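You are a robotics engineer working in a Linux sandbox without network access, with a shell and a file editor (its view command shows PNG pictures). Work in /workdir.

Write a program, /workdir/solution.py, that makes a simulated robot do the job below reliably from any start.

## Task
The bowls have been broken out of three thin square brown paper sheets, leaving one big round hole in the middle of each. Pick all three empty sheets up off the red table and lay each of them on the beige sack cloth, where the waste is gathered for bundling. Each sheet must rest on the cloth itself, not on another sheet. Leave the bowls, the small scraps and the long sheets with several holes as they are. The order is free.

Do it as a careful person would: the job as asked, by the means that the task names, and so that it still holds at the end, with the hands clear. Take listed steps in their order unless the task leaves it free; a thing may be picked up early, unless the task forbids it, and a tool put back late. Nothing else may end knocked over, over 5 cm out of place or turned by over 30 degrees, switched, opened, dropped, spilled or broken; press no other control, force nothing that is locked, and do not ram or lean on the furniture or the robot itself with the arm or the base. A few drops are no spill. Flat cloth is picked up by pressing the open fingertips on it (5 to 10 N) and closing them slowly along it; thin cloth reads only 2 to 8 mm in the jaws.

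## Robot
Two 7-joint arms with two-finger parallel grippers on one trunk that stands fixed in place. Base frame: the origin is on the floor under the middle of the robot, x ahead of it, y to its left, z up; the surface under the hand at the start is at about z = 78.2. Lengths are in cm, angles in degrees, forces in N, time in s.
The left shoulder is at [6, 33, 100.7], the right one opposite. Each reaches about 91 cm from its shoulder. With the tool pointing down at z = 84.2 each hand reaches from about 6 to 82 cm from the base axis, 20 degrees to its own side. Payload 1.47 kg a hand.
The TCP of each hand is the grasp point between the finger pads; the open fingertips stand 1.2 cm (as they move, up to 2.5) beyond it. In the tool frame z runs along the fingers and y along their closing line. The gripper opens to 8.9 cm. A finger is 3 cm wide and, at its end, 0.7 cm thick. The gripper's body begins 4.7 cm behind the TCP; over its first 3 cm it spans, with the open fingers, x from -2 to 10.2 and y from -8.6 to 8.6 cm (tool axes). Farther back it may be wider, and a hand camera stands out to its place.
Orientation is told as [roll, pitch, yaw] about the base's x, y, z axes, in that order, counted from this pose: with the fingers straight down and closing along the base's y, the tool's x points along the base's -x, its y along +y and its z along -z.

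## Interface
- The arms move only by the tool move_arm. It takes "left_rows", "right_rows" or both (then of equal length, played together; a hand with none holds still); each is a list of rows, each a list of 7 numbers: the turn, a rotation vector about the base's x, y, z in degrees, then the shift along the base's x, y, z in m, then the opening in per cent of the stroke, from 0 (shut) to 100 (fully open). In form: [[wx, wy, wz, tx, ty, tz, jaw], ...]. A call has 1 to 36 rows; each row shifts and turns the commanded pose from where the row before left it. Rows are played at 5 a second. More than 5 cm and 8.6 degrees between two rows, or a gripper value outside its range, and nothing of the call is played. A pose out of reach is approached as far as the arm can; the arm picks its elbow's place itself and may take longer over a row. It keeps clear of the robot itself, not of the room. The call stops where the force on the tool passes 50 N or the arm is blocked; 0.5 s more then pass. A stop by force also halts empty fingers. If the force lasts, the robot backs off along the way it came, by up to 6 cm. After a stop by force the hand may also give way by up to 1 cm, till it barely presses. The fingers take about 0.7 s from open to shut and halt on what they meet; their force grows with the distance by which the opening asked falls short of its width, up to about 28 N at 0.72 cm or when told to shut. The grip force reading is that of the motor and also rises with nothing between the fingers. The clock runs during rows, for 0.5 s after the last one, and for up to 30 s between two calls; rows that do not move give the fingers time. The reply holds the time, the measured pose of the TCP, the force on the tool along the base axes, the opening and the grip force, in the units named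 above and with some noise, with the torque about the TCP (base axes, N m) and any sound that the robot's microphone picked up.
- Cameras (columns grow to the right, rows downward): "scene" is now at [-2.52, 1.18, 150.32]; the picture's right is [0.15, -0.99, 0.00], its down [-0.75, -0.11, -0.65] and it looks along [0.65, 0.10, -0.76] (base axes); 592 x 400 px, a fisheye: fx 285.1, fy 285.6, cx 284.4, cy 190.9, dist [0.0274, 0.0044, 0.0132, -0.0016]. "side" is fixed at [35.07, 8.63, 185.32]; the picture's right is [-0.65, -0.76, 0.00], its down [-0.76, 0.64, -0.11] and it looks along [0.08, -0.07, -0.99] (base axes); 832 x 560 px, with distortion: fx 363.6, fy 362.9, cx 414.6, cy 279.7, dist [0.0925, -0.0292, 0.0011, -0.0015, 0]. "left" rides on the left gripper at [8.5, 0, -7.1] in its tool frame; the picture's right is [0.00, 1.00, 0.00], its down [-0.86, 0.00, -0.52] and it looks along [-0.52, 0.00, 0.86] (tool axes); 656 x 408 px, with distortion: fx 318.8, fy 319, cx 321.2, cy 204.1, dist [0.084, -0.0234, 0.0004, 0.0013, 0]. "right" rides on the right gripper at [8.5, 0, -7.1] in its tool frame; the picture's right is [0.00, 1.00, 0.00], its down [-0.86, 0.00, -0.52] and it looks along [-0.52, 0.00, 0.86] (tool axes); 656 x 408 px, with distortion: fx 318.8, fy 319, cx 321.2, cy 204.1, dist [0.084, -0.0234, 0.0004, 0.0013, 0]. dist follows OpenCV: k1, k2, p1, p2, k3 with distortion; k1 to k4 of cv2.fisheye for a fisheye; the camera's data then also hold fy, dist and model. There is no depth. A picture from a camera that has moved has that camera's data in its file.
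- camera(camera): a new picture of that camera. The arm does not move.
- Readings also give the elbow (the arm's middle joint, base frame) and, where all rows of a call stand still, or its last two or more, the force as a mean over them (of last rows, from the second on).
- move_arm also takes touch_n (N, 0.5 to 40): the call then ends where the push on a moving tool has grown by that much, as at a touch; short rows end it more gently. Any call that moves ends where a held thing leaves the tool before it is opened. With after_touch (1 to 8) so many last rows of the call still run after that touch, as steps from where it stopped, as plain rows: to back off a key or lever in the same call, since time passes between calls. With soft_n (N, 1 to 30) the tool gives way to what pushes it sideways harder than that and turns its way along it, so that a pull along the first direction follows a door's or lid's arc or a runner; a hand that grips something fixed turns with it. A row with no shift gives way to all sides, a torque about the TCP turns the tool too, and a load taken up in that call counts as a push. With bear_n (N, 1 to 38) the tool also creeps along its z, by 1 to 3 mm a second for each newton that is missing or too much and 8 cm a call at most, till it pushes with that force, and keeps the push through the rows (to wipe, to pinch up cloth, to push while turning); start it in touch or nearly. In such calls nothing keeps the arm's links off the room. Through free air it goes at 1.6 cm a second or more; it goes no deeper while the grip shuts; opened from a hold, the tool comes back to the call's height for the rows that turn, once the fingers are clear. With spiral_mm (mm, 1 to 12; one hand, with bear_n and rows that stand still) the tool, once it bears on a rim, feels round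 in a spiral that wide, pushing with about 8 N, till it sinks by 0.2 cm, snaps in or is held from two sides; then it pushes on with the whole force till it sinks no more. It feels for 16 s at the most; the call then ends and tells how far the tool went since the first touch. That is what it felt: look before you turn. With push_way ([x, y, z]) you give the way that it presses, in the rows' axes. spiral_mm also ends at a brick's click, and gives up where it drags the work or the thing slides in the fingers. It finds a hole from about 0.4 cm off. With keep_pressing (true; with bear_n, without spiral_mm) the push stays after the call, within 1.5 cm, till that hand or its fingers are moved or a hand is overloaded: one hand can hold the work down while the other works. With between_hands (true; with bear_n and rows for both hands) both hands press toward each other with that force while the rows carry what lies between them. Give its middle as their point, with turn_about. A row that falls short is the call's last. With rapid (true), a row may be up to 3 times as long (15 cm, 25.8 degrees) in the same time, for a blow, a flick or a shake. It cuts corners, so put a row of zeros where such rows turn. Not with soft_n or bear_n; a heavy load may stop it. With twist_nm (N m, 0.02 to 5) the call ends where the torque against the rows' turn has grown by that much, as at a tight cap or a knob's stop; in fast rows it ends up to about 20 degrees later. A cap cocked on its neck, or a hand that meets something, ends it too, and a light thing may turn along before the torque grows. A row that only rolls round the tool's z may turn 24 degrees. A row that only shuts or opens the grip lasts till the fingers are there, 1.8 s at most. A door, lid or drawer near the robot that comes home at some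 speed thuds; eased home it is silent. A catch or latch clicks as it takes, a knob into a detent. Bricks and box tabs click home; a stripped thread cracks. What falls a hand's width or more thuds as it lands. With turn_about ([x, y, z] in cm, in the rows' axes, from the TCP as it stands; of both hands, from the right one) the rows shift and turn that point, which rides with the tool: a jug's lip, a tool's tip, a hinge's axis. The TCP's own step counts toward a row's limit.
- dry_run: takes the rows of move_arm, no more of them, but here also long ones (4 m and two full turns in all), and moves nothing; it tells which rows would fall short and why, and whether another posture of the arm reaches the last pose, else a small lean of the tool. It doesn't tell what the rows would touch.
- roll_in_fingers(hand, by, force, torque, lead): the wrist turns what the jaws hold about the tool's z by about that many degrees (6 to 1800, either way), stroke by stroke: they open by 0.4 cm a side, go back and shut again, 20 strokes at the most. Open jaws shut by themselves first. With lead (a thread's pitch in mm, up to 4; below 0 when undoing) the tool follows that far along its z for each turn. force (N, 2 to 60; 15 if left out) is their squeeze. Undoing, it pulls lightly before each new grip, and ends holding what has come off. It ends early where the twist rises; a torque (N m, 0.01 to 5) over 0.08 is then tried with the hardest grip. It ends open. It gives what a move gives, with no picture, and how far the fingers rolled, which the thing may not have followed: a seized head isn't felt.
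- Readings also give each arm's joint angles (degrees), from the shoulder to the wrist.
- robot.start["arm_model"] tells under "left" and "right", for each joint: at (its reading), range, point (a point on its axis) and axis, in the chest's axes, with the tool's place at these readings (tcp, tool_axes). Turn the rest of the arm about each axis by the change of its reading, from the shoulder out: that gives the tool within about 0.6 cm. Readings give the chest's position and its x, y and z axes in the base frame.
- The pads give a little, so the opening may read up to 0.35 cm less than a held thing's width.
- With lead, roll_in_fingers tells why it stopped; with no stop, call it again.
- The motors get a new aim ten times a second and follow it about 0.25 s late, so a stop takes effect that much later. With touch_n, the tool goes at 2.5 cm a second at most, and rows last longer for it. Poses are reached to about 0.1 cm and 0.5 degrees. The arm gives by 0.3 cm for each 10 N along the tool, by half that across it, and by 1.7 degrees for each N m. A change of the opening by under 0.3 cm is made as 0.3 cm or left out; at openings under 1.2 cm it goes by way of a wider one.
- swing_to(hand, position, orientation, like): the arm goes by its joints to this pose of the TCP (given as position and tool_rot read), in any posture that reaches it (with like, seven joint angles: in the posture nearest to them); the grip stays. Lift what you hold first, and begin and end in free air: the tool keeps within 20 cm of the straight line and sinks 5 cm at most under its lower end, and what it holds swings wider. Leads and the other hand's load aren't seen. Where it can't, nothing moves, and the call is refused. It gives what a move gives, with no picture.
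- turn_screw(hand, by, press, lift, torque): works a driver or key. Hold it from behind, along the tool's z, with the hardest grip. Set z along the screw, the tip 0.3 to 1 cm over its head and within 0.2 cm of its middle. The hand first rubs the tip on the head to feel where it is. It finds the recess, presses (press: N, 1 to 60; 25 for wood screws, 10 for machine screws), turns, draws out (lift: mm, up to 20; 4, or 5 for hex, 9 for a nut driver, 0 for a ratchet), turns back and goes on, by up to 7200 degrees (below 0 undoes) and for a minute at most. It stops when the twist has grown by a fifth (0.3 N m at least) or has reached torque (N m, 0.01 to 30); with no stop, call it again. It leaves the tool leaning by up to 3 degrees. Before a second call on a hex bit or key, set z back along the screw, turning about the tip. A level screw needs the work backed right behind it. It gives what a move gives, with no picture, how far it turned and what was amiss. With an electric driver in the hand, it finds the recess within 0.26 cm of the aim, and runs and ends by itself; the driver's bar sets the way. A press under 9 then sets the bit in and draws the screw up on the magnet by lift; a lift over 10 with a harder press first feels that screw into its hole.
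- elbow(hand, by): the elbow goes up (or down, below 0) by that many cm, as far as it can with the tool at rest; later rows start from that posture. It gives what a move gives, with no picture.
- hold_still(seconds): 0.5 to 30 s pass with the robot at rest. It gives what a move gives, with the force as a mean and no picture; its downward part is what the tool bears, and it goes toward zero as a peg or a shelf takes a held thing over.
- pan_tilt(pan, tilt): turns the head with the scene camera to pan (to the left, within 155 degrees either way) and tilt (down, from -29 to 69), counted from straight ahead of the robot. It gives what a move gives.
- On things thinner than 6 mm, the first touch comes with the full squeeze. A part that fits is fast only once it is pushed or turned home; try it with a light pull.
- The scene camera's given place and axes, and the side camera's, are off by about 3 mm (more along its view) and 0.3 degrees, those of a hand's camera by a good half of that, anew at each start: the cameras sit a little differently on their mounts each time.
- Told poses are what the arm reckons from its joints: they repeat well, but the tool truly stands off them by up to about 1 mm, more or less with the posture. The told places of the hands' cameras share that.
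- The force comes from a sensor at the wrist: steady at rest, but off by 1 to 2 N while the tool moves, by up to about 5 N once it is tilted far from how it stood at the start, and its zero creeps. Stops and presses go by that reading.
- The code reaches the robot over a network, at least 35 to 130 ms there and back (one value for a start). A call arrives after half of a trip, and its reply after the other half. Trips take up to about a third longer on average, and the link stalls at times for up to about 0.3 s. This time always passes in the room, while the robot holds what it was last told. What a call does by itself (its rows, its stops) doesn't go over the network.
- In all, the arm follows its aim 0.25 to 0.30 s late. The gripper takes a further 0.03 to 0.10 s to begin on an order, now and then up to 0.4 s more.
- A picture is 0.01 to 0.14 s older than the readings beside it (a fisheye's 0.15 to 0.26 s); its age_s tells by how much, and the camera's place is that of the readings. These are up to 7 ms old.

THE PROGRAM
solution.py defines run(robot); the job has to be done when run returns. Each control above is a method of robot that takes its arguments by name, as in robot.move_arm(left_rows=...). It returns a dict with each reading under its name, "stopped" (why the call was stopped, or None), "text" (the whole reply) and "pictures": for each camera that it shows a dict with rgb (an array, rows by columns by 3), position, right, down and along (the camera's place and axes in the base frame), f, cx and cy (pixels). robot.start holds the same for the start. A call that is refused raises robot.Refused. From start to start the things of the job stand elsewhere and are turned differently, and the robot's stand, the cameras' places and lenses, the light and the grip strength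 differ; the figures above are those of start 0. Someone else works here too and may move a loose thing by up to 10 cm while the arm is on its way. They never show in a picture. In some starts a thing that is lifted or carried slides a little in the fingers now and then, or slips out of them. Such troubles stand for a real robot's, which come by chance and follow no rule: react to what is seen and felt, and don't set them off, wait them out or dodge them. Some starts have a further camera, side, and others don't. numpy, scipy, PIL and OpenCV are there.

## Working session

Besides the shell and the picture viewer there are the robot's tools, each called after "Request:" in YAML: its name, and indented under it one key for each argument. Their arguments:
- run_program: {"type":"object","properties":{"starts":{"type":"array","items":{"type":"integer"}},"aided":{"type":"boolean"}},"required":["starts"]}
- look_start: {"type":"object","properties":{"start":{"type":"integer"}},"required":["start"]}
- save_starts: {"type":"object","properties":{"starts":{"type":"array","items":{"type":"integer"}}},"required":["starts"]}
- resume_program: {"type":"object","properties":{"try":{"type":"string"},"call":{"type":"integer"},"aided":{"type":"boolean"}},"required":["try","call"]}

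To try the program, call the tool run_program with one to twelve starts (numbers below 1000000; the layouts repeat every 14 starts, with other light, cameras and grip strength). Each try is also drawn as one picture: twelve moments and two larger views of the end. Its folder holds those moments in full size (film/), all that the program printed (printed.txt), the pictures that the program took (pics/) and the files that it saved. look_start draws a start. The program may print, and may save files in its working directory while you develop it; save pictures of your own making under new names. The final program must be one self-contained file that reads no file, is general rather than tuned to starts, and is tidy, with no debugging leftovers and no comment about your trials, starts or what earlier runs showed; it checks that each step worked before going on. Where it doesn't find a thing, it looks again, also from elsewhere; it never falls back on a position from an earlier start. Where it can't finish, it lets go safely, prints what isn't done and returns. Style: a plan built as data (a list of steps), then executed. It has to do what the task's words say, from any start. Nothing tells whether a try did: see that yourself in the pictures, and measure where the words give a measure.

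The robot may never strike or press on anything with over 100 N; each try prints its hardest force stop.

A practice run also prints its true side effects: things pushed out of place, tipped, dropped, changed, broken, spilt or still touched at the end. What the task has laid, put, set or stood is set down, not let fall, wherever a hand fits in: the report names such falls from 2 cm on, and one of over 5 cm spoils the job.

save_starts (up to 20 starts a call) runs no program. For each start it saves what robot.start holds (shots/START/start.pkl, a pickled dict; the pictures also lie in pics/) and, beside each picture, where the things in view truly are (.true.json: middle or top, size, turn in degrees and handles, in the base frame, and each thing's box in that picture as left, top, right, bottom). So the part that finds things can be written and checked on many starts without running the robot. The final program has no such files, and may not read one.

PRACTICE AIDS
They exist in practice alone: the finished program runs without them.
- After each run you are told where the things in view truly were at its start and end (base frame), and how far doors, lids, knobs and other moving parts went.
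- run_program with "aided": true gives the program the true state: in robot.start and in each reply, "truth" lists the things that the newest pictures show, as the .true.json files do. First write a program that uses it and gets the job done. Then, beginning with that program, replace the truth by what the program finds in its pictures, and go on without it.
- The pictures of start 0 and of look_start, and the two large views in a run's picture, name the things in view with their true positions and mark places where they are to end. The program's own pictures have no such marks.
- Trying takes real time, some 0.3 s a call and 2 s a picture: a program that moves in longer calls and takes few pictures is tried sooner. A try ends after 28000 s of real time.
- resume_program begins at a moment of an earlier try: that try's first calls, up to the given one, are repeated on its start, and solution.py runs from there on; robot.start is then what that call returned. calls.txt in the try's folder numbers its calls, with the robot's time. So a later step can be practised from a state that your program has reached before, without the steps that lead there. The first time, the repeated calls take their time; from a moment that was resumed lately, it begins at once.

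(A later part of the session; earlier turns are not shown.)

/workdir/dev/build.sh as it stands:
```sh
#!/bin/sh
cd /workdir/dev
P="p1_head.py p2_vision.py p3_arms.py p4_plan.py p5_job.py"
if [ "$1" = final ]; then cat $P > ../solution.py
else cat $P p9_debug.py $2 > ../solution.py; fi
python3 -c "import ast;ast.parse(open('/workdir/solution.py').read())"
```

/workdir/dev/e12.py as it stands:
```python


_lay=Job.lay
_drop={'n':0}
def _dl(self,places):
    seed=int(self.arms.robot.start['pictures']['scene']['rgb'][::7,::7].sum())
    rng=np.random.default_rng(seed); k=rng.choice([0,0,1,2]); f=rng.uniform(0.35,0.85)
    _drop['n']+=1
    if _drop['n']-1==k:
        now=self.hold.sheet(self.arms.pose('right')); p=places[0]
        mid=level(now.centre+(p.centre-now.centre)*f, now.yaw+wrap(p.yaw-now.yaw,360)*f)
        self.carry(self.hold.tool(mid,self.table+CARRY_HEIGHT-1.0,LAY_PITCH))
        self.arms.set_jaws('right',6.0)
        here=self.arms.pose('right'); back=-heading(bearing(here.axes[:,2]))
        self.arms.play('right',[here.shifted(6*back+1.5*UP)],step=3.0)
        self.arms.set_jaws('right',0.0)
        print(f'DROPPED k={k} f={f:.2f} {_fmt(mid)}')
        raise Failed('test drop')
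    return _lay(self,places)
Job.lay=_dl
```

Request:
run_program:
  starts: [22,6]
  aided: true

```text
start 22: the program ran to its end; ended at 509 s after 353 calls; force stops 0; side effects: none; picture: runs/037_start22/film.png
truly, at the start (base frame, cm): pressed paper sheet middle [33.6, 22.9, 78.5], turned -158.0 degrees; sack cloth middle [75.7, -25.9, 79.0], its own corners [[64.3, 5.0, 78.3], [49.2, -39.8, 78.5], [86.3, -57.5, 79.4], [102.5, -9.9, 78.8]], 94% lying open; pressed paper sheet middle [37.2, -1.9, 78.4], turned 74.0 degrees; pressed paper sheet middle [36.2, -37.8, 78.5], turned 14.0 degrees; paper offcut middle [56.3, 21.8, 78.7], turned -89.0 degrees; paper offcut middle [59.6, 19.4, 78.5], turned -86.0 degrees; paper offcut middle [60.1, 23.7, 78.7], turned -90.0 degrees; paper offcut middle [55.2, 27.3, 78.5], turned -90.0 degrees; long paper trimming middle [58.6, 26.0, 79.2], its own corners [[51.8, 31.6, 79.0], [55.0, 27.0, 79.6], [66.0, 21.0, 78.5], [52.9, 32.5, 78.9]], 100% lying open; paper offcut middle [58.4, 27.4, 78.9], turned -89.0 degrees; paper offcut middle [57.4, 28.0, 78.7], turned -90.0 degrees; paper offcut middle [57.0, 31.6, 80.9], turned -99.0 degrees; paper offcut middle [65.4, 26.3, 80.6], turned -90.0 degrees
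truly, at the end (base frame, cm): pressed paper sheet middle [81.4, -40.9, 80.1], turned 161.0 degrees; sack cloth middle [75.5, -26.0, 78.9], its own corners [[64.4, 5.1, 78.3], [49.0, -40.3, 78.5], [86.3, -57.5, 79.2], [102.5, -9.9, 78.8]], 95% lying open; pressed paper sheet middle [58.4, -4.3, 83.7], turned -75.0 degrees; pressed paper sheet middle [36.2, -37.8, 78.5], turned 14.0 degrees; kitchen scale tare button middle [29.4, 68.5, 80.1], slid to -0.0 (shut 0.0, open 0.2); kitchen scale middle [38.0, 74.0, 79.1], turned -90.0 degrees
truly, parts that move: kitchen scale tare button slides from 0 (shut) to 2 (open) mm: -0 at the start, -0 to -0 on the way, -0 at the end
                                                                                                                                                                                                                                                                                                                                                                                                                                                                                                                                                                                                                                                                                                                                                                                                                                                                                                                                                                                                                                                                                                                                                                                                                                                                                                                                                                                                                                                                                                                                                                                                                                                                                                                                                                                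                                                                                                                                                                                                                                                                                                                                                                                                                                                                                                                                                
Looking again: the sheet is not where it should be
Looking again: the sheet is not where it should be
Looking again: the sheet has moved
Looking again: the sheet has moved
Looking again: the sheet has moved
Not done: only 1 of 3 sheets lie well on the cloth.

start 6: the program ran to its end; ended at 535 s after 306 calls; force stops 0; side effects: none; picture: runs/037_start6/film.png
truly, at the start (base frame, cm): pressed paper sheet middle [39.3, 20.0, 78.5], turned -90.0 degrees; sack cloth middle [80.7, -25.9, 79.0], its own corners [[69.3, 5.0, 78.3], [54.2, -39.8, 78.5], [91.3, -57.5, 79.4], [107.5, -9.9, 78.8]], 94% lying open; pressed paper sheet middle [37.8, -4.3, 78.4], turned 171.0 degrees; pressed paper sheet middle [39.2, -41.3, 78.5], turned 170.0 degrees; paper offcut middle [61.3, 21.8, 78.7], turned -89.0 degrees; paper offcut middle [64.6, 19.4, 78.5], turned -86.0 degrees; paper offcut middle [60.2, 27.3, 78.5], turned -90.0 degrees; paper offcut middle [65.1, 23.7, 78.7], turned -90.0 degrees; long paper trimming middle [63.6, 26.0, 79.2], its own corners [[56.8, 31.6, 79.0], [60.0, 27.0, 79.6], [71.0, 21.0, 78.5], [57.9, 32.5, 78.9]], 100% lying open; paper offcut middle [62.4, 28.0, 78.7], turned -90.0 degrees; paper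 offcut middle [63.4, 27.4, 78.9], turned -89.0 degrees; paper offcut middle [62.0, 31.6, 80.9], turned -99.0 degrees; paper offcut middle [70.4, 26.3, 80.6], turned -90.0 degrees; paper offcut middle [61.6, 32.9, 78.4], turned -90.0 degrees
truly, at the end (base frame, cm): pressed paper sheet middle [86.4, -40.9, 79.8], turned -109.0 degrees; sack cloth middle [80.5, -26.1, 78.8], its own corners [[69.4, 5.1, 78.3], [53.5, -41.1, 78.5], [91.3, -57.5, 79.0], [107.6, -9.9, 78.8]], 96% lying open; pressed paper sheet middle [67.9, -32.7, 80.1], turned 160.0 degrees; pressed paper sheet middle [79.6, -14.1, 80.1], turned 162.0 degrees; kitchen scale tare button middle [34.4, 68.5, 80.1], slid to -0.0 (shut 0.0, open 0.2); kitchen scale middle [43.0, 74.0, 79.1], turned -90.0 degrees
truly, parts that move: kitchen scale tare button slides from 0 (shut) to 2 (open) mm: -0 at the start, -0 to -0 on the way, -0 at the end
                                                                                                                                                                                                                                                                                                                                                                                                                                                                                                                                                                                                                                                                                                                                                                                                                                                                                                                                                                                                                                                                                                                                                                                                                                                                                                                                                                                                                                                                                                                           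                                                                                                                                                                                                                                                                                                                                                                                                                                                                                                                                                                                                                                                                                                                                                                                                                                                                   
DROPPED flipped k=1 f=0.50 P(63.2,-6.2,81.6 y-15 t0)
Looking again: test flip
Looking again: the sheet has moved
Looking again: the sheet has moved
All three sheets lie on the cloth, side by side.
```

```bash
cd /workdir/dev; grep -v '^      \. ' ../runs/037_start22/printed.txt | sed -n '/DROPPED/,$p' | cut -c1-260 | head -70
```

```text
DROPPED flipped k=1 f=0.50 P(58.5,-6.3,81.6 y-19 t0)
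Looking again: test flip
      TRUTH scene [((36.2, -37.8, 78.5), 14.0, 0), ((58.4, -4.3, 83.7), -75.0, 162), ((81.4, -40.9, 80.1), 161.0, 5)] [[75.5, -26.0, 78.9]]
 190.3 survey [] ->  laid [P(81.5,-41.2,80.0 y-19 t0)] waiting [P(59.4,-4.5,79.1 y18 t0) P(36.6,-37.9,78.5 y13 t0)] cloth P(76.0,-26.4,78.7 y-22 t0 h19.6,25.0) edge [-0.0, 24.61] gaps [] margins [-0.4] dry=8
 194.1 look_down [] ->  P(60.4,-2.9,79.1 y16 t0) edge 24.59 table 78.22 dry=8
Looking again: the sheet has moved
 225.9 survey [] ->  laid [P(81.5,-41.3,80.0 y-19 t0)] waiting [P(58.1,-3.7,78.9 y16 t0) P(36.7,-37.9,78.5 y13 t0)] cloth P(75.9,-26.4,78.7 y-22 t0 h19.6,25.0) edge [-0.0, 24.61] gaps [] margins [-0.4] dry=8
 230.5 look_down [] ->  P(60.9,-3.1,79.2 y16 t0) edge 24.59 table 78.22 dry=8
Looking again: the sheet has moved
 261.4 survey [] ->  laid [P(81.5,-41.2,80.0 y-19 t0)] waiting [P(36.6,-37.9,78.5 y13 t0) P(64.1,-4.8,78.5 y28 t0)] cloth P(75.7,-26.5,78.7 y-20 t0 h20.3,25.1) edge [-0.0, 24.61] gaps [] margins [0.8] dry=8
Looking again: the sheet is not where it should be
 288.5 survey [] ->  laid [P(81.5,-41.3,80.0 y-19 t0)] waiting [P(36.6,-37.9,78.5 y13 t0) P(63.9,-4.7,78.5 y28 t0)] cloth P(75.4,-26.4,78.7 y-21 t0 h20.1,25.0) edge [-0.0, 24.61] gaps [] margins [0.1] dry=8
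Looking again: the sheet is not where it should be
 316.6 survey [] ->  laid [P(81.5,-41.2,80.0 y-19 t0)] waiting [P(58.1,-3.7,78.9 y17 t0) P(36.6,-37.9,78.5 y13 t0)] cloth P(75.9,-26.5,78.7 y-22 t0 h19.7,25.0) edge [-0.0, 24.61] gaps [] margins [-0.2] dry=8
 321.3 look_down [] ->  P(61.1,-3.1,79.2 y15 t0) edge 24.59 table 78.22 dry=8
Looking again: the sheet has moved
 351.7 survey [] ->  laid [P(81.5,-41.2,80.0 y-19 t0)] waiting [P(36.6,-37.9,78.5 y13 t0) P(64.0,-4.8,78.5 y28 t0)] cloth P(75.4,-26.4,78.7 y-20 t0 h20.1,25.1) edge [-0.0, 24.61] gaps [] margins [0.2] dry=8
Looking again: the sheet is not where it should be
 376.8 survey [] ->  laid [P(81.4,-41.2,80.0 y-19 t0)] waiting [P(36.6,-37.9,78.5 y13 t0) P(63.9,-4.8,78.5 y27 t0)] cloth P(75.4,-26.4,78.7 y-20 t0 h20.0,25.0) edge [-0.0, 24.61] gaps [] margins [0.1] dry=8
Looking again: the sheet is not where it should be
 402.6 survey [] ->  laid [P(81.5,-41.3,80.0 y-19 t0)] waiting [P(58.1,-3.7,78.9 y16 t0) P(36.6,-37.9,78.5 y13 t0)] cloth P(75.8,-26.5,78.7 y-22 t0 h19.5,25.0) edge [-0.0, 24.61] gaps [] margins [-0.4] dry=8
 406.4 look_down [] ->  P(60.8,-3.1,79.2 y16 t0) edge 24.59 table 78.22 dry=8
Looking again: the sheet has moved
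 437.6 survey [] ->  laid [P(81.5,-41.3,80.0 y-19 t0)] waiting [P(58.2,-3.9,79.0 y16 t0) P(36.6,-37.9,78.5 y13 t0)] cloth P(75.8,-26.5,78.7 y-22 t0 h19.6,25.0) edge [-0.0, 24.61] gaps [] margins [-0.4] dry=8
 441.4 look_down [] ->  P(61.0,-3.0,79.2 y15 t0) edge 24.59 table 78.22 dry=8
Looking again: the sheet has moved
 473.0 survey [] ->  laid [P(81.5,-41.2,80.0 y-19 t0)] waiting [P(59.3,-4.4,79.0 y16 t0) P(36.7,-37.9,78.5 y13 t0)] cloth P(75.9,-26.4,78.7 y-22 t0 h19.4,24.9) edge [-0.0, 24.61] gaps [] margins [-0.6] dry=8
 476.9 look_down [] ->  P(60.7,-3.0,79.1 y15 t0) edge 24.59 table 78.22 dry=8
Looking again: the sheet has moved
 509.3 survey [] ->  laid [P(81.5,-41.2,80.0 y-19 t0)] waiting [P(58.1,-3.8,78.9 y17 t0) P(36.6,-37.9,78.5 y13 t0)] cloth P(75.9,-26.5,78.7 y-22 t0 h19.7,25.0) edge [-0.0, 24.61] gaps [] margins [-0.2] dry=8
Not done: only 1 of 3 sheets lie well on the cloth.
                                                                                                                                                                                                                                                                    
Looking again: the sheet is not where it should be
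Looking again: the sheet is not where it should be
Looking again: the sheet has moved
Looking again: the sheet has moved
Looking again: the sheet has moved
Not done: only 1 of 3 sheets lie well on the cloth.
```

View /workdir/runs/037_start22/film.png

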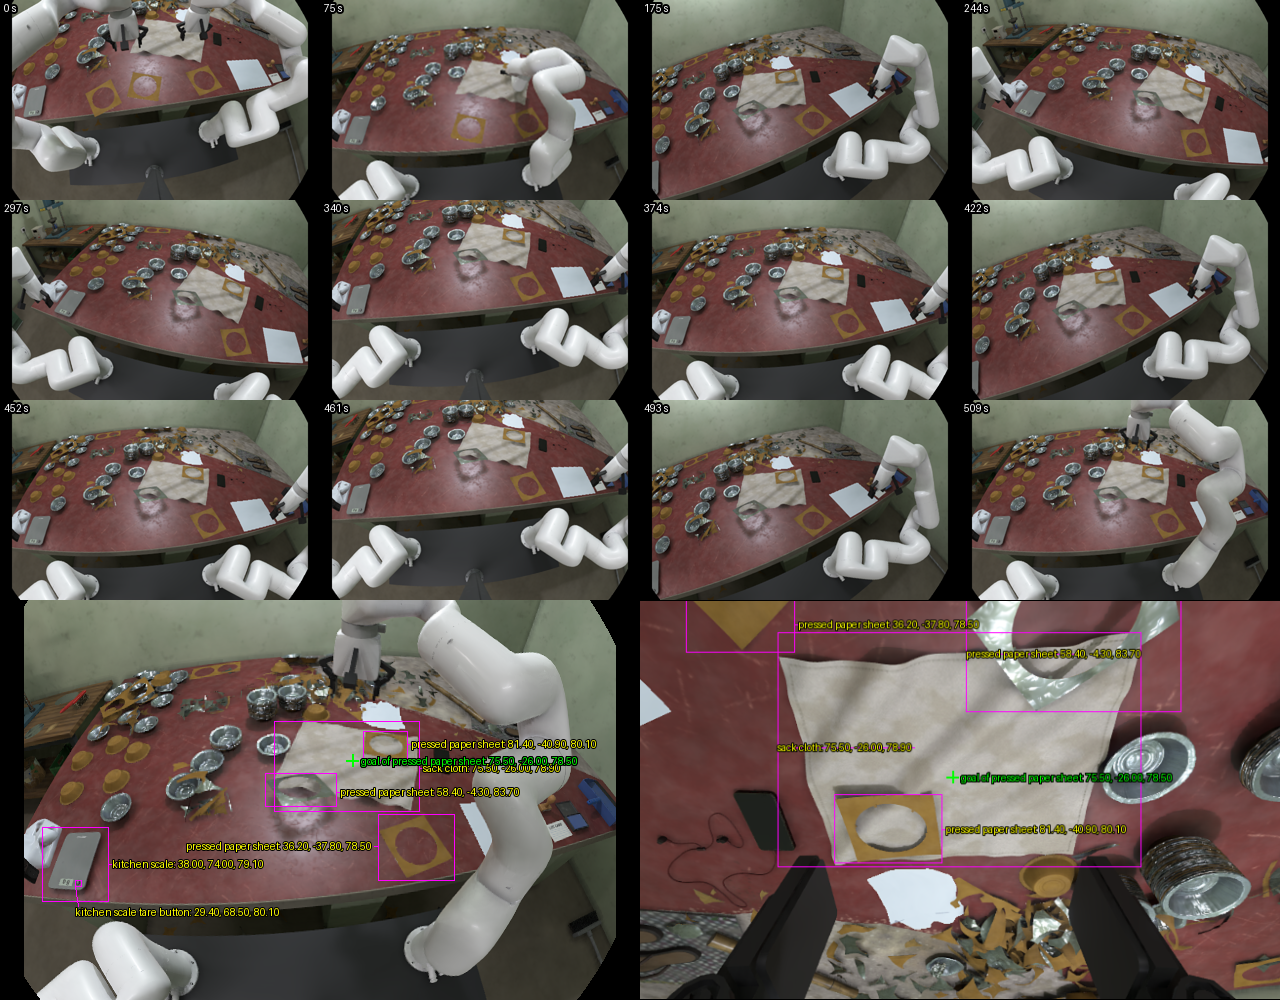

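```bash
cd /workdir/dev; ./build.sh debug e12.py
```

```text
(no output)
```

Request:
run_program:
  starts: [21,5,6,9,10,3]
  aided: true

```text
start 21: the program ran to its end; ended at 351 s after 176 calls; force stops 0; side effects: none; picture: runs/038_start21/film.png
truly, at the start (base frame, cm): pressed paper sheet middle [37.8, 30.3, 78.5], turned -31.0 degrees; sack cloth middle [80.7, -30.9, 79.0], its own corners [[69.3, 0.0, 78.3], [54.2, -44.8, 78.5], [91.3, -62.5, 79.4], [107.5, -14.9, 78.8]], 94% lying open; pressed paper sheet middle [38.7, -10.1, 78.4], turned -152.0 degrees; pressed paper sheet middle [42.8, -42.8, 78.5], turned 78.0 degrees; paper offcut middle [61.3, 16.8, 78.7], turned -89.0 degrees; paper offcut middle [60.2, 22.3, 78.5], turned -90.0 degrees; paper offcut middle [64.6, 14.4, 78.5], turned -86.0 degrees; long paper trimming middle [63.6, 21.0, 79.2], its own corners [[56.8, 26.6, 79.0], [60.0, 22.0, 79.6], [71.0, 16.0, 78.5], [57.9, 27.5, 78.9]], 100% lying open; paper offcut middle [65.1, 18.7, 78.7], turned -90.0 degrees; paper offcut middle [62.4, 23.0, 78.7], turned -90.0 degrees; paper offcut middle [63.4, 22.4, 78.9], turned -89.0 degrees; paper offcut middle [62.0, 26.6, 80.9], turned -99.0 degrees; paper offcut middle [61.6, 27.9, 78.4], turned -90.0 degrees; paper offcut middle [70.4, 21.3, 80.6], turned -90.0 degrees
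truly, at the end (base frame, cm): pressed paper sheet middle [67.5, -36.9, 80.5], turned -108.0 degrees; sack cloth middle [80.5, -31.0, 78.8], its own corners [[69.4, 0.1, 78.3], [53.6, -45.7, 78.5], [91.2, -62.5, 79.0], [107.6, -14.9, 78.8]], 96% lying open; pressed paper sheet middle [86.1, -45.9, 79.9], turned 162.0 degrees; pressed paper sheet middle [72.8, -14.9, 80.4], turned 74.0 degrees; kitchen scale tare button middle [34.4, 63.5, 80.1], slid to -0.0 (shut 0.0, open 0.2); kitchen scale middle [43.0, 69.0, 79.1], turned -90.0 degrees
truly, parts that move: kitchen scale tare button slides from 0 (shut) to 2 (open) mm: -0 at the start, -0 to -0 on the way, -0 at the end
                                                                                                                                                                                                                                                                                                                                                                                                                                                                                                                                                                                                                                                                                                                                                                                                                                                                                                                                                                                                                                                                                                                                                                                                                                                                                                                                                                                                                                                                                                                                                                                                                                                                                                                                                                             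                                                                                                                                                                                                                                                                                                                                                                                                                                                                                                                                                                                                                                                           
Looking again: the sheet has moved
DROPPED k=2 f=0.81 P(73.7,-15.0,79.8 y-19 t0)
Looking again: test drop
All three sheets lie on the cloth, side by side.

start 5: the program ran to its end; ended at 289 s after 157 calls; force stops 0; side effects: none; picture: runs/038_start5/film.png
truly, at the start (base frame, cm): pressed paper sheet middle [35.9, 25.0, 78.5], turned -97.0 degrees; sack cloth middle [75.7, -25.9, 79.0], its own corners [[64.3, 5.0, 78.3], [49.2, -39.8, 78.5], [86.3, -57.5, 79.4], [102.5, -9.9, 78.8]], 94% lying open; pressed paper sheet middle [35.5, -4.7, 78.4], turned -122.0 degrees; pressed paper sheet middle [36.8, -33.9, 78.5], turned 168.0 degrees; paper offcut middle [56.3, 21.8, 78.7], turned -89.0 degrees; paper offcut middle [59.6, 19.4, 78.5], turned -86.0 degrees; paper offcut middle [60.1, 23.7, 78.7], turned -90.0 degrees; paper offcut middle [55.2, 27.3, 78.5], turned -90.0 degrees; long paper trimming middle [58.6, 26.0, 79.2], its own corners [[51.8, 31.6, 79.0], [55.0, 27.0, 79.6], [66.0, 21.0, 78.5], [52.9, 32.5, 78.9]], 100% lying open; mobile phone middle [71.7, -62.8, 78.6], turned -114.0 degrees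; paper offcut middle [58.4, 27.4, 78.9], turned -89.0 degrees; paper offcut middle [57.4, 28.0, 78.7], turned -90.0 degrees; paper offcut middle [57.0, 31.6, 80.9], turned -99.0 degrees
truly, at the end (base frame, cm): pressed paper sheet middle [74.0, -33.7, 80.5], turned -109.0 degrees; sack cloth middle [75.6, -26.0, 78.9], its own corners [[64.4, 5.1, 78.3], [49.0, -40.3, 78.5], [86.3, -57.5, 79.4], [102.6, -9.9, 78.9]], 95% lying open; pressed paper sheet middle [89.8, -17.2, 79.6], turned 160.0 degrees; pressed paper sheet middle [69.0, -11.2, 80.4], turned 162.0 degrees; kitchen scale tare button middle [29.4, 68.5, 80.1], slid to -0.0 (shut 0.0, open 0.2); kitchen scale middle [38.0, 74.0, 79.1], turned -90.0 degrees
truly, parts that move: kitchen scale tare button slides from 0 (shut) to 2 (open) mm: -0 at the start, -0 to -0 on the way, -0 at the end
                                                                                                                                                                                                                                                                                                                                                                                                                                                                                                                                                                                                                                                                                                                                                                                                                                                                                                                                                                                                                                                                                                                                                                                                                                                                                                                                                                                                                                                                                                                                                                                  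                                                                                                                                                                                                                                                                                                                                                                                                                                                                                                                                                                                                                                                                                                                                                                                                                                                                                         
DROPPED k=0 f=0.83 P(74.7,-33.5,79.6 y-20 t0)
Looking again: test drop
All three sheets lie on the cloth, side by side.

start 6: the program ran to its end; ended at 342 s after 178 calls; force stops 0; side effects: none; picture: runs/038_start6/film.png
truly, at the start (base frame, cm): pressed paper sheet middle [39.3, 20.0, 78.5], turned -90.0 degrees; sack cloth middle [80.7, -25.9, 79.0], its own corners [[69.3, 5.0, 78.3], [54.2, -39.8, 78.5], [91.3, -57.5, 79.4], [107.5, -9.9, 78.8]], 94% lying open; pressed paper sheet middle [37.8, -4.3, 78.4], turned 171.0 degrees; pressed paper sheet middle [39.2, -41.3, 78.5], turned 170.0 degrees; paper offcut middle [61.3, 21.8, 78.7], turned -89.0 degrees; paper offcut middle [64.6, 19.4, 78.5], turned -86.0 degrees; paper offcut middle [60.2, 27.3, 78.5], turned -90.0 degrees; paper offcut middle [65.1, 23.7, 78.7], turned -90.0 degrees; long paper trimming middle [63.6, 26.0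, 79.2], its own corners [[56.8, 31.6, 79.0], [60.0, 27.0, 79.6], [71.0, 21.0, 78.5], [57.9, 32.5, 78.9]], 100% lying open; paper offcut middle [62.4, 28.0, 78.7], turned -90.0 degrees; paper offcut middle [63.4, 27.4, 78.9], turned -89.0 degrees; paper offcut middle [62.0, 31.6, 80.9], turned -99.0 degrees; paper offcut middle [70.4, 26.3, 80.6], turned -90.0 degrees; paper offcut middle [61.6, 32.9, 78.4], turned -90.0 degrees
truly, at the end (base frame, cm): pressed paper sheet middle [88.2, -41.9, 79.8], turned -106.0 degrees; sack cloth middle [80.5, -26.0, 78.8], its own corners [[69.5, 5.1, 78.3], [53.7, -40.6, 78.5], [91.2, -57.5, 79.0], [107.7, -9.9, 78.8]], 96% lying open; pressed paper sheet middle [68.0, -32.9, 80.5], turned 164.0 degrees; pressed paper sheet middle [79.7, -13.9, 80.2], turned 162.0 degrees; kitchen scale tare button middle [34.4, 68.5, 80.1], slid to -0.0 (shut 0.0, open 0.2); kitchen scale middle [43.0, 74.0, 79.1], turned -90.0 degrees
truly, parts that move: kitchen scale tare button slides from 0 (shut) to 2 (open) mm: -0 at the start, -0 to -0 on the way, -0 at the end
                                                                                                                                                                                                                                                                                                                                                                                                                                                                                                                                                                                                                                                                                                                                                                                                                                                                                                                                                                                                                                                                                                                                                                                                                                                                                                                            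                                                                                                                                                                                                                                                                                                                                                                                                                                                                                                                                                                                                                                                                                                                                                                                                                                                                                                                                                                                                                                                                                                             
Looking again: the sheet has moved
DROPPED k=0 f=0.35 P(60.1,-12.8,82.3 y-7 t0)
Looking again: test drop
All three sheets lie on the cloth, side by side.

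start 9: the program ran to its end; ended at 334 s after 173 calls; force stops 0; side effects: none; picture: runs/038_start9/film.png
truly, at the start (base frame, cm): pressed paper sheet middle [39.5, 17.0, 78.5], turned 91.0 degrees; sack cloth middle [80.7, -30.9, 79.0], its own corners [[69.3, 0.1, 78.3], [54.2, -44.8, 78.5], [91.3, -62.5, 79.4], [107.5, -14.9, 78.8]], 94% lying open; pressed paper sheet middle [39.5, -6.9, 78.4], turned -90.0 degrees; pressed paper sheet middle [36.6, -33.6, 78.5], turned 94.0 degrees; paper offcut middle [61.3, 16.8, 78.7], turned -89.0 degrees; paper offcut middle [64.6, 14.5, 78.5], turned -86.0 degrees; paper offcut middle [65.1, 18.7, 78.7], turned -90.0 degrees; long paper trimming middle [63.6, 21.0, 79.2], its own corners [[56.8, 26.6, 79.0], [60.0, 22.0, 79.6], [71.0, 16.0, 78.5], [57.9, 27.5, 78.9]], 100% lying open; paper offcut middle [60.2, 22.3, 78.5], turned -90.0 degrees; paper offcut middle [63.4, 22.4, 78.9], turned -89.0 degrees; paper offcut middle [62.3, 23.0, 78.7], turned -90.0 degrees; paper offcut middle [62.0, 26.6, 80.9], turned -99.0 degrees; paper offcut middle [70.4, 21.3, 80.6], turned -90.0 degrees; paper offcut middle [61.6, 27.9, 78.4], turned -90.0 degrees; long paper trimming middle [74.6, 27.7, 81.6], its own corners [[73.1, 34.4, 80.7], [70.4, 23.7, 81.7], [76.2, 22.4, 82.0], [75.9, 31.3, 81.4]], 100% lying open; foil paper bowl middle [70.9, 31.2, 79.9], turned -60.0 degrees
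truly, at the end (base frame, cm): pressed paper sheet middle [71.9, -28.8, 80.8], turned 79.0 degrees; sack cloth middle [80.6, -30.9, 78.9], its own corners [[69.3, 0.1, 78.3], [54.0, -45.2, 78.5], [91.3, -62.5, 79.1], [107.6, -14.9, 79.0]], 95% lying open; pressed paper sheet middle [87.5, -46.3, 80.0], turned -107.0 degrees; pressed paper sheet middle [95.4, -22.0, 79.5], turned 69.0 degrees; kitchen scale middle [43.0, 69.0, 79.1], turned -90.0 degrees
                                                                                                                                                                                                                                                                                                                                                                                                                                                                                                                                                                                                                                                                                                                                                                                                                                                                                                                                                                                                                                                                                                                                                                                                                                                                                                                                                                                                                                                                                                                                                                                                                                                                                                                                                                                                                                                                                                                                                                                                                 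                                                                                                                                                                                                                                                                                                                                                                                                                       
DROPPED k=0 f=0.67 P(72.6,-30.0,80.6 y-14 t0)
Looking again: test drop
Looking again: the sheet has moved
All three sheets lie on the cloth, side by side.

start 10: the program ran to its end; ended at 295 s after 157 calls; force stops 0; side effects: none; picture: runs/038_start10/film.png
truly, at the start (base frame, cm): pressed paper sheet middle [33.9, 34.1, 78.5], turned -123.0 degrees; sack cloth middle [75.7, -25.9, 79.0], its own corners [[64.3, 5.0, 78.3], [49.2, -39.8, 78.5], [86.3, -57.5, 79.4], [102.5, -9.9, 78.8]], 94% lying open; pressed paper sheet middle [38.9, 4.2, 78.4], turned 179.0 degrees; pressed paper sheet middle [39.1, -34.7, 78.5], turned -177.0 degrees; paper offcut middle [56.3, 21.8, 78.7], turned -89.0 degrees; paper offcut middle [59.6, 19.4, 78.5], turned -86.0 degrees; paper offcut middle [60.1, 23.7, 78.7], turned -90.0 degrees; paper offcut middle [55.2, 27.3, 78.5], turned -90.0 degrees; long paper trimming middle [58.6, 26.0, 79.2], its own corners [[51.8, 31.6, 79.0], [55.0, 27.0, 79.6], [66.0, 21.0, 78.5], [52.9, 32.5, 78.9]], 100% lying open; paper offcut middle [58.4, 27.4, 78.9], turned -89.0 degrees; paper offcut middle [57.4, 28.0, 78.7], turned -90.0 degrees; paper offcut middle [57.0, 31.6, 80.9], turned -99.0 degrees; paper offcut middle [65.4, 26.3, 80.6], turned -90.0 degrees; paper offcut middle [56.6, 32.9, 78.4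], turned -90.0 degrees
truly, at the end (base frame, cm): pressed paper sheet middle [90.4, -16.7, 79.5], turned 146.0 degrees; sack cloth middle [75.6, -26.0, 78.9], its own corners [[64.5, 5.1, 78.3], [49.0, -40.4, 78.5], [86.3, -57.5, 79.4], [102.6, -10.0, 79.0]], 95% lying open; pressed paper sheet middle [69.4, -28.5, 80.6], turned 170.0 degrees; pressed paper sheet middle [68.4, -8.5, 80.4], turned 163.0 degrees; kitchen scale tare button middle [29.4, 68.5, 80.1], slid to -0.0 (shut 0.0, open 0.2); kitchen scale middle [38.0, 74.0, 79.1], turned -90.0 degrees
truly, parts that move: kitchen scale tare button slides from 0 (shut) to 2 (open) mm: -0 at the start, -0 to -0 on the way, -0 at the end
                                                                                                                                                                                                                                                                                                                                                                                                                                                                                                                                                                                                                                                                                                                                                                                                                                                                                                                                                                                                                                                                                                                                                                                                                                                                                                                                                                                                                                                                                                                                                                                                                                                                                                                                                      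                                                                                                                                                                                                                                                                                                                                                                                                                                                                                                                                                                                                                                                                                                                     
DROPPED k=0 f=0.72 P(70.1,-28.9,80.3 y-14 t0)
Looking again: test drop
All three sheets lie on the cloth, side by side.

start 3: the program ran to its end; ended at 854 s after 854 calls; force stops 0; side effects: offcut tipped; offcut tipped; sack cloth was pushed out of place; picture: runs/038_start3/film.png
truly, at the start (base frame, cm): pressed paper sheet middle [39.0, 35.5, 78.5], turned -35.0 degrees; sack cloth middle [80.7, -25.9, 79.0], its own corners [[69.3, 5.0, 78.3], [54.2, -39.8, 78.5], [91.3, -57.5, 79.4], [107.5, -9.9, 78.8]], 94% lying open; pressed paper sheet middle [40.6, 0.3, 78.4], turned -56.0 degrees; pressed paper sheet middle [41.5, -27.2, 78.5], turned -46.0 degrees; paper offcut middle [61.3, 21.8, 78.7], turned -89.0 degrees; paper offcut middle [60.2, 27.3, 78.5], turned -90.0 degrees; paper offcut middle [64.6, 19.4, 78.5], turned -86.0 degrees; long paper trimming middle [63.6, 26.0, 79.2], its own corners [[56.8, 31.6, 79.0], [60.0, 27.0, 79.6], [71.0, 21.0, 78.5], [57.9, 32.5, 78.9]], 100% lying open; paper offcut middle [65.1, 23.7, 78.7],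 turned -90.0 degrees; paper offcut middle [62.4, 28.0, 78.7], turned -90.0 degrees; paper offcut middle [63.4, 27.4, 78.9], turned -89.0 degrees; paper offcut middle [62.0, 31.6, 80.9], turned -99.0 degrees; paper offcut middle [61.6, 32.9, 78.4], turned -90.0 degrees; paper offcut middle [70.4, 26.3, 80.6], turned -90.0 degrees; foil paper bowl middle [70.9, 36.2, 79.9], turned -60.0 degrees; long paper trimming middle [74.6, 32.7, 81.6], its own corners [[73.2, 39.4, 80.7], [70.4, 28.7, 81.7], [76.2, 27.4, 82.0], [75.9, 36.2, 81.4]], 100% lying open
truly, at the end (base frame, cm): pressed paper sheet middle [92.3, -39.3, 79.9], turned -62.0 degrees; sack cloth middle [92.8, -22.7, 78.9], its own corners [[96.2, 10.1, 78.4], [62.2, -24.4, 78.5], [88.6, -55.8, 79.0], [123.2, -20.0, 83.3]], 95% lying open; pressed paper sheet middle [83.4, -20.1, 80.5], turned -154.0 degrees; pressed paper sheet middle [44.7, 2.2, 78.5], turned -90.0 degrees; kitchen scale tare button middle [34.4, 68.5, 80.1], slid to -0.0 (shut 0.0, open 0.2); kitchen scale middle [43.0, 74.0, 79.1], turned -90.0 degrees
truly, parts that move: kitchen scale tare button slides from 0 (shut) to 2 (open) mm: -0 at the start, -0 to -0 on the way, -0 at the end
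                                                                                                                                                                                                                                                                                                                                                                                                                                                                                                                                                                                                                                                                                                                                                                                                                                                                                                                                                                                                                                                                                                                                                                                                                                                                                                                                                                                                                                                                                                                                                                                                                                                                                                                                                                                                                                                                                                                                                                                                                                                                                                                                                                                                                                                                                                                                  
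Looking again: no free place is in reach
Looking again: no free place is in reach
Looking again: no free place is in reach
Looking again: no free place is in reach
Looking again: no free place is in reach
Not done: only 2 of 3 sheets lie well on the cloth.
```

```bash
cd /workdir/dev; grep -v '^      \. ' ../runs/038_start3/printed.txt | cut -c1-260 | head -90
```

```text
      TRUTH scene [((39.0, 35.5, 78.5), -35.0, 0), ((40.6, 0.3, 78.4), -56.0, 0), ((41.5, -27.2, 78.5), -46.0, 0)] [[80.7, -25.9, 79.0]]
  10.0 survey [] ->  laid [] waiting [P(39.5,35.6,78.5 y-36 t0) P(41.8,-26.8,78.5 y43 t0) P(41.0,0.5,78.5 y34 t0)] cloth P(81.0,-26.8,78.7 y-20 t0 h20.2,25.2) edge [0.0, 29.94] gaps [] margins [] dry=0
  16.0 look_down [] ->  P(40.8,0.1,78.5 y34 t0) edge 29.94 table 78.20 dry=0
      TRUTH right [((37.5, 7.8, 78.4), -59.0, 0), ((39.0, 35.5, 78.5), -35.0, 0), ((41.5, -27.2, 78.5), -46.0, 0)] [[80.7, -25.9, 79.0]]
  34.7 look_down [] ->  P(37.5,7.5,78.5 y30 t0) edge 29.50 table 78.21 dry=0
  34.7 tow [] ->   dry=0
      TRUTH right [((32.9, 7.9, 78.4), -59.0, 0), ((39.0, 35.5, 78.5), -35.0, 0), ((41.5, -27.2, 78.5), -46.0, 0)] [[80.7, -25.9, 79.0]]
  49.7 look_down [] ->  P(33.1,7.6,78.5 y31 t0) edge 29.54 table 78.21 dry=0
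  49.7 tow [] ->   dry=0
  64.8 take [] ->  H(8.3,0.0,6) az 25 w 0.12 dry=1
      TRUTH scene [((39.0, 35.5, 78.5), -35.0, 0), ((41.5, -27.2, 78.5), -46.0, 0), ((45.4, 2.4, 84.8), -84.0, 15)] [[80.7, -25.9, 79.0]]
  66.4 inspect [] ->  H(9.4,0.6,5)P(46.0,2.6,84.4 y5 t15) dry=1
DROPPED k=0 f=0.51 P(66.9,-19.8,81.5 y-7 t0)
Looking again: test drop
      TRUTH scene [((39.0, 35.5, 78.5), -35.0, 0), ((41.5, -27.2, 78.5), -46.0, 0), ((60.3, -20.9, 79.8), -117.0, 9)] [[80.6, -25.9, 78.9]]
  89.3 survey [] ->  laid [] waiting [P(60.4,-21.5,79.6 y-28 t0) P(39.5,35.6,78.5 y-36 t0) P(41.8,-26.8,78.5 y-47 t0)] cloth P(80.8,-26.8,78.7 y-20 t0 h20.2,25.1) edge [0.0, 29.54] gaps [] margins [] dry=1
  92.0 look_down [] ->  P(60.8,-21.5,79.6 y-27 t0) edge 29.54 table 78.21 dry=1
      TRUTH right [((39.0, 35.5, 78.5), -35.0, 0), ((41.5, -27.2, 78.5), -46.0, 0), ((69.2, -14.8, 81.0), -127.0, 8)] [[84.2, -24.3, 78.9]]
 112.0 look_down [] ->  P(70.1,-15.1,80.0 y-37 t0) edge 29.54 table 78.21 dry=1
 112.0 tow [] ->   dry=1
      TRUTH right [((39.0, 35.5, 78.5), -35.0, 0), ((41.5, -27.2, 78.5), -46.0, 0), ((74.9, -11.8, 81.1), -135.0, 2)] [[88.0, -23.0, 79.1]]
 133.3 look_down [] ->  P(75.9,-11.8,80.0 y41 t0) edge 29.54 table 78.21 dry=1
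 133.3 tow [] ->   dry=1
 133.3 shift [[76.47, -12.89, 78.71]] ->   dry=1
 139.8 survey [] ->  laid [] waiting [P(75.6,-12.2,79.9 y41 t0) P(39.5,35.6,78.5 y-36 t0) P(41.8,-26.8,78.5 y-47 t0)] cloth P(88.7,-23.6,78.7 y-36 t0 h20.3,25.3) edge [0.0, 29.54] gaps [] margins [] dry=1
 143.5 look_down [] ->  P(76.0,-11.8,79.9 y41 t0) edge 29.54 table 78.21 dry=1
      TRUTH right [((39.0, 35.5, 78.5), -35.0, 0), ((41.5, -27.2, 78.5), -46.0, 0), ((76.2, -8.8, 79.8), -154.0, 9)] [[92.1, -22.5, 79.0]]
 161.5 look_down [] ->  P(76.1,-9.3,79.8 y32 t0) edge 29.54 table 78.21 dry=1
 161.5 look_down [] ->  P(76.1,-9.3,79.8 y32 t0) edge 29.54 table 78.21 dry=1
 161.5 tow [] ->   dry=1
      TRUTH right [((39.0, 35.5, 78.5), -35.0, 0), ((41.5, -27.2, 78.5), -46.0, 0), ((80.7, -9.7, 80.7), -149.0, 1)] [[92.1, -22.6, 79.0]]
 177.0 look_down [] ->  P(81.4,-9.8,80.0 y31 t0) edge 29.54 table 78.21 dry=1
 177.0 tow [] ->   dry=1
      TRUTH right [((39.0, 35.5, 78.5), -35.0, 0), ((41.5, -27.2, 78.5), -46.0, 0), ((77.7, -9.1, 79.8), -159.0, 9)] [[93.0, -22.6, 79.0]]
 195.0 look_down [] ->  P(77.3,-9.8,80.0 y20 t0) edge 29.54 table 78.21 dry=1
 195.0 look_down [] ->  P(77.3,-9.8,80.0 y20 t0) edge 29.54 table 78.21 dry=1
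 195.0 tow [] ->   dry=1
      TRUTH right [((39.0, 35.5, 78.5), -35.0, 0), ((41.5, -27.2, 78.5), -46.0, 0), ((81.2, -10.3, 80.7), -150.0, 1)] [[92.8, -22.7, 79.0]]
 212.7 look_down [] ->  P(82.0,-10.4,80.0 y30 t0) edge 29.54 table 78.21 dry=1
 212.7 tow [] ->   dry=1
Looking again: the sheet does not follow the fingers
 219.4 survey [] ->  laid [] waiting [P(81.7,-10.3,80.0 y30 t0) P(39.5,35.6,78.5 y-36 t0) P(41.8,-26.8,78.5 y43 t0)] cloth P(94.0,-22.7,78.7 y45 t0 h25.0,20.7) edge [0.0, 29.54] gaps [] margins [] dry=1
 221.9 look_down [] ->  P(82.0,-10.3,80.0 y30 t0) edge 29.54 table 78.21 dry=1
      TRUTH right [((39.0, 35.5, 78.5), -35.0, 0), ((41.5, -27.2, 78.5), -46.0, 0), ((83.4, -20.1, 80.5), -154.0, 1)] [[92.8, -22.7, 79.0]]
 241.3 look_down [] ->  P(84.1,-20.2,80.0 y25 t0) edge 29.54 table 78.21 dry=1
 241.3 tow [] ->   dry=1
 241.3 shift [[84.08, -20.12, 78.71]] ->   dry=1
 246.9 survey [] ->  laid [P(83.8,-20.6,80.0 y26 t0)] waiting [P(39.5,35.6,78.5 y-36 t0) P(41.8,-26.8,78.5 y43 t0)] cloth P(93.9,-23.4,78.7 y-47 t0 h20.8,25.3) edge [0.0, 29.54] gaps [] margins [0.9] dry=1
 253.7 look_down [] ->  P(38.8,35.2,78.5 y-35 t0) edge 29.23 table 78.21 dry=1
      TRUTH left [((41.2, 33.4, 78.5), -35.0, 0), ((41.5, -27.2, 78.5), -46.0, 0), ((83.4, -20.1, 80.5), -154.0, 1)] [[92.8, -22.7, 79.0]]
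Looking again: the sheet has moved
 267.8 survey [] ->  laid [P(83.9,-20.2,80.0 y25 t0)] waiting [P(41.7,33.6,78.5 y-35 t0) P(41.8,-26.8,78.5 y43 t0)] cloth P(94.3,-22.9,78.7 y45 t0 h25.0,20.9) edge [0.0, 29.22] gaps [] margins [0.4] dry=1
 273.8 look_down [] ->  P(41.0,33.3,78.5 y-35 t0) edge 29.23 table 78.21 dry=1
      TRUTH left [((37.2, 11.9, 78.5), -37.0, 0), ((41.5, -27.2, 78.5), -46.0, 0), ((83.4, -20.1, 80.5), -154.0, 1)] [[92.8, -22.7, 79.0]]
 294.9 look_down [] ->  P(37.0,11.8,78.5 y-37 t0) edge 29.21 table 78.21 dry=1
 294.9 tow [] ->   dry=1
      TRUTH left [((32.5, 12.2, 78.5), -35.0, 0), ((41.5, -27.2, 78.5), -46.0, 0), ((83.4, -20.1, 80.5), -154.0, 1)] [[92.8, -22.7, 79.0]]
 309.6 look_down [] ->  P(32.4,12.0,78.5 y-35 t0) edge 29.26 table 78.21 dry=1
 309.6 tow [] ->   dry=1
 330.0 take [] ->  H(8.8,0.0,20) az 34 w 0.16 dry=31
      TRUTH scene [((41.5, -27.2, 78.5), -46.0, 0), ((45.4, 2.4, 84.6), -71.0, 15), ((83.4, -20.1, 80.5), -154.0, 1)] [[92.8, -22.7, 79.0]]
 332.3 inspect [] ->  H(10.3,0.4,19)P(46.0,2.5,84.3 y19 t15) dry=31
 349.8 lay [] ->   dry=38
      TRUTH scene [((41.5, -27.2, 78.5), -46.0, 0), ((83.4, -20.1, 80.5), -154.0, 1), ((92.3, -39.3, 79.9), -62.0, 4)] [[92.8, -22.7, 78.9]]
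 359.2 survey [] ->  laid [P(92.6,-39.4,80.0 y29 t0) P(84.0,-20.0,80.0 y25 t0)] waiting [P(41.8,-26.8,78.5 y43 t0)] cloth P(94.1,-22.3,78.7 y45 t0 h25.3,20.5) edge [0.0, 29.25] gaps [3.0] margins [-1.4, 0.4] dry=38
 362.4 look_down [] ->  P(41.6,-27.4,78.5 y-47 t0) edge 29.26 table 78.21 dry=38
      TRUTH right [((39.0, -7.7, 78.5), -50.0, 0), ((83.4, -20.1, 80.5), -154.0, 1), ((92.3, -39.3, 79.9), -62.0, 4)] [[92.8, -22.7, 78.9]]
 383.7 look_down [] ->  P(39.0,-7.9,78.5 y39 t0) edge 29.51 table 78.21 dry=38
 383.7 tow [] ->   dry=38
      TRUTH right [((37.2, 11.8, 78.5), -51.0, 0), ((83.4, -20.1, 80.5), -154.0, 1), ((92.3, -39.3, 79.9), -62.0, 4)] [[92.8, -22.7, 78.9]]
 404.6 look_down [] ->  P(37.2,11.6,78.5 y38 t0) edge 29.50 table 78.21 dry=38
 404.6 tow [] ->   dry=38
      TRUTH right [((32.6, 11.6, 78.5), -51.0, 0), ((83.4, -20.1, 80.5), -154.0, 1), ((92.3, -39.3, 79.9), -62.0, 4)] [[92.8, -22.7, 78.9]]
 419.7 look_down [] ->  P(32.7,11.4,78.5 y39 t0) edge 29.49 table 78.21 dry=38
 419.7 tow [] ->   dry=38
 439.0 take [] ->  H(8.3,0.0,9) az 29 w 0.12 dry=85
      TRUTH scene [((45.6, 2.3, 84.6), -82.0, 15), ((83.4, -20.1, 80.5), -154.0, 1), ((92.3, -39.3, 79.9), -62.0, 4)] [[92.8, -22.7, 78.9]]
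 440.9 inspect [] ->  H(9.7,0.5,7)P(46.1,2.6,84.2 y7 t15) dry=85
Looking again: no free place is in reach
 451.7 lay [] ->   dry=94
      TRUTH scene [((45.2, 2.5, 78.5), -84.0, 0), ((83.4, -20.1, 80.5), -154.0, 1), ((92.3, -39.3, 79.9), -62.0, 4)] [[92.8, -22.7, 78.9]]
 460.8 survey [] ->  laid [P(83.8,-20.6,80.0 y26 t0) P(92.2,-39.7,80.0 y30 t0)] waiting [P(45.5,2.8,78.5 y6 t0)] cloth P(93.9,-23.2,78.7 y-48 t0 h20.9,25.2) edge [0.0, 29.48] gaps [2.7] margins [1.1, -0.6] dry=94
 463.5 look_down [] ->  P(45.3,2.3,78.5 y6 t0) edge 29.49 table 78.21 dry=94
      TRUTH right [((37.4, 11.7, 78.5), -85.0, 0), ((83.4, -20.1, 80.5), -154.0, 1), ((92.3, -39.3, 79.9), -62.0, 4)] [[92.8, -22.7, 78.9]]
 480.6 look_down [] ->  P(37.5,11.6,78.5 y4 t0) edge 29.53 table 78.21 dry=94
 480.6 tow [] ->   dry=94
      TRUTH right [((32.6, 11.9, 78.5), -82.0, 0), ((83.4, -20.1, 80.5), -154.0, 1), ((92.3, -39.3, 79.9), -62.0, 4)] [[92.8, -22.7, 78.9]]
 496.3 look_down [] ->  P(32.7,11.8,78.5 y7 t0) edge 29.52 table 78.21 dry=94
 496.3 tow [] ->   dry=94
 516.0 take [] ->  H(8.2,0.0,-3) az 10 w 0.12 dry=145
```

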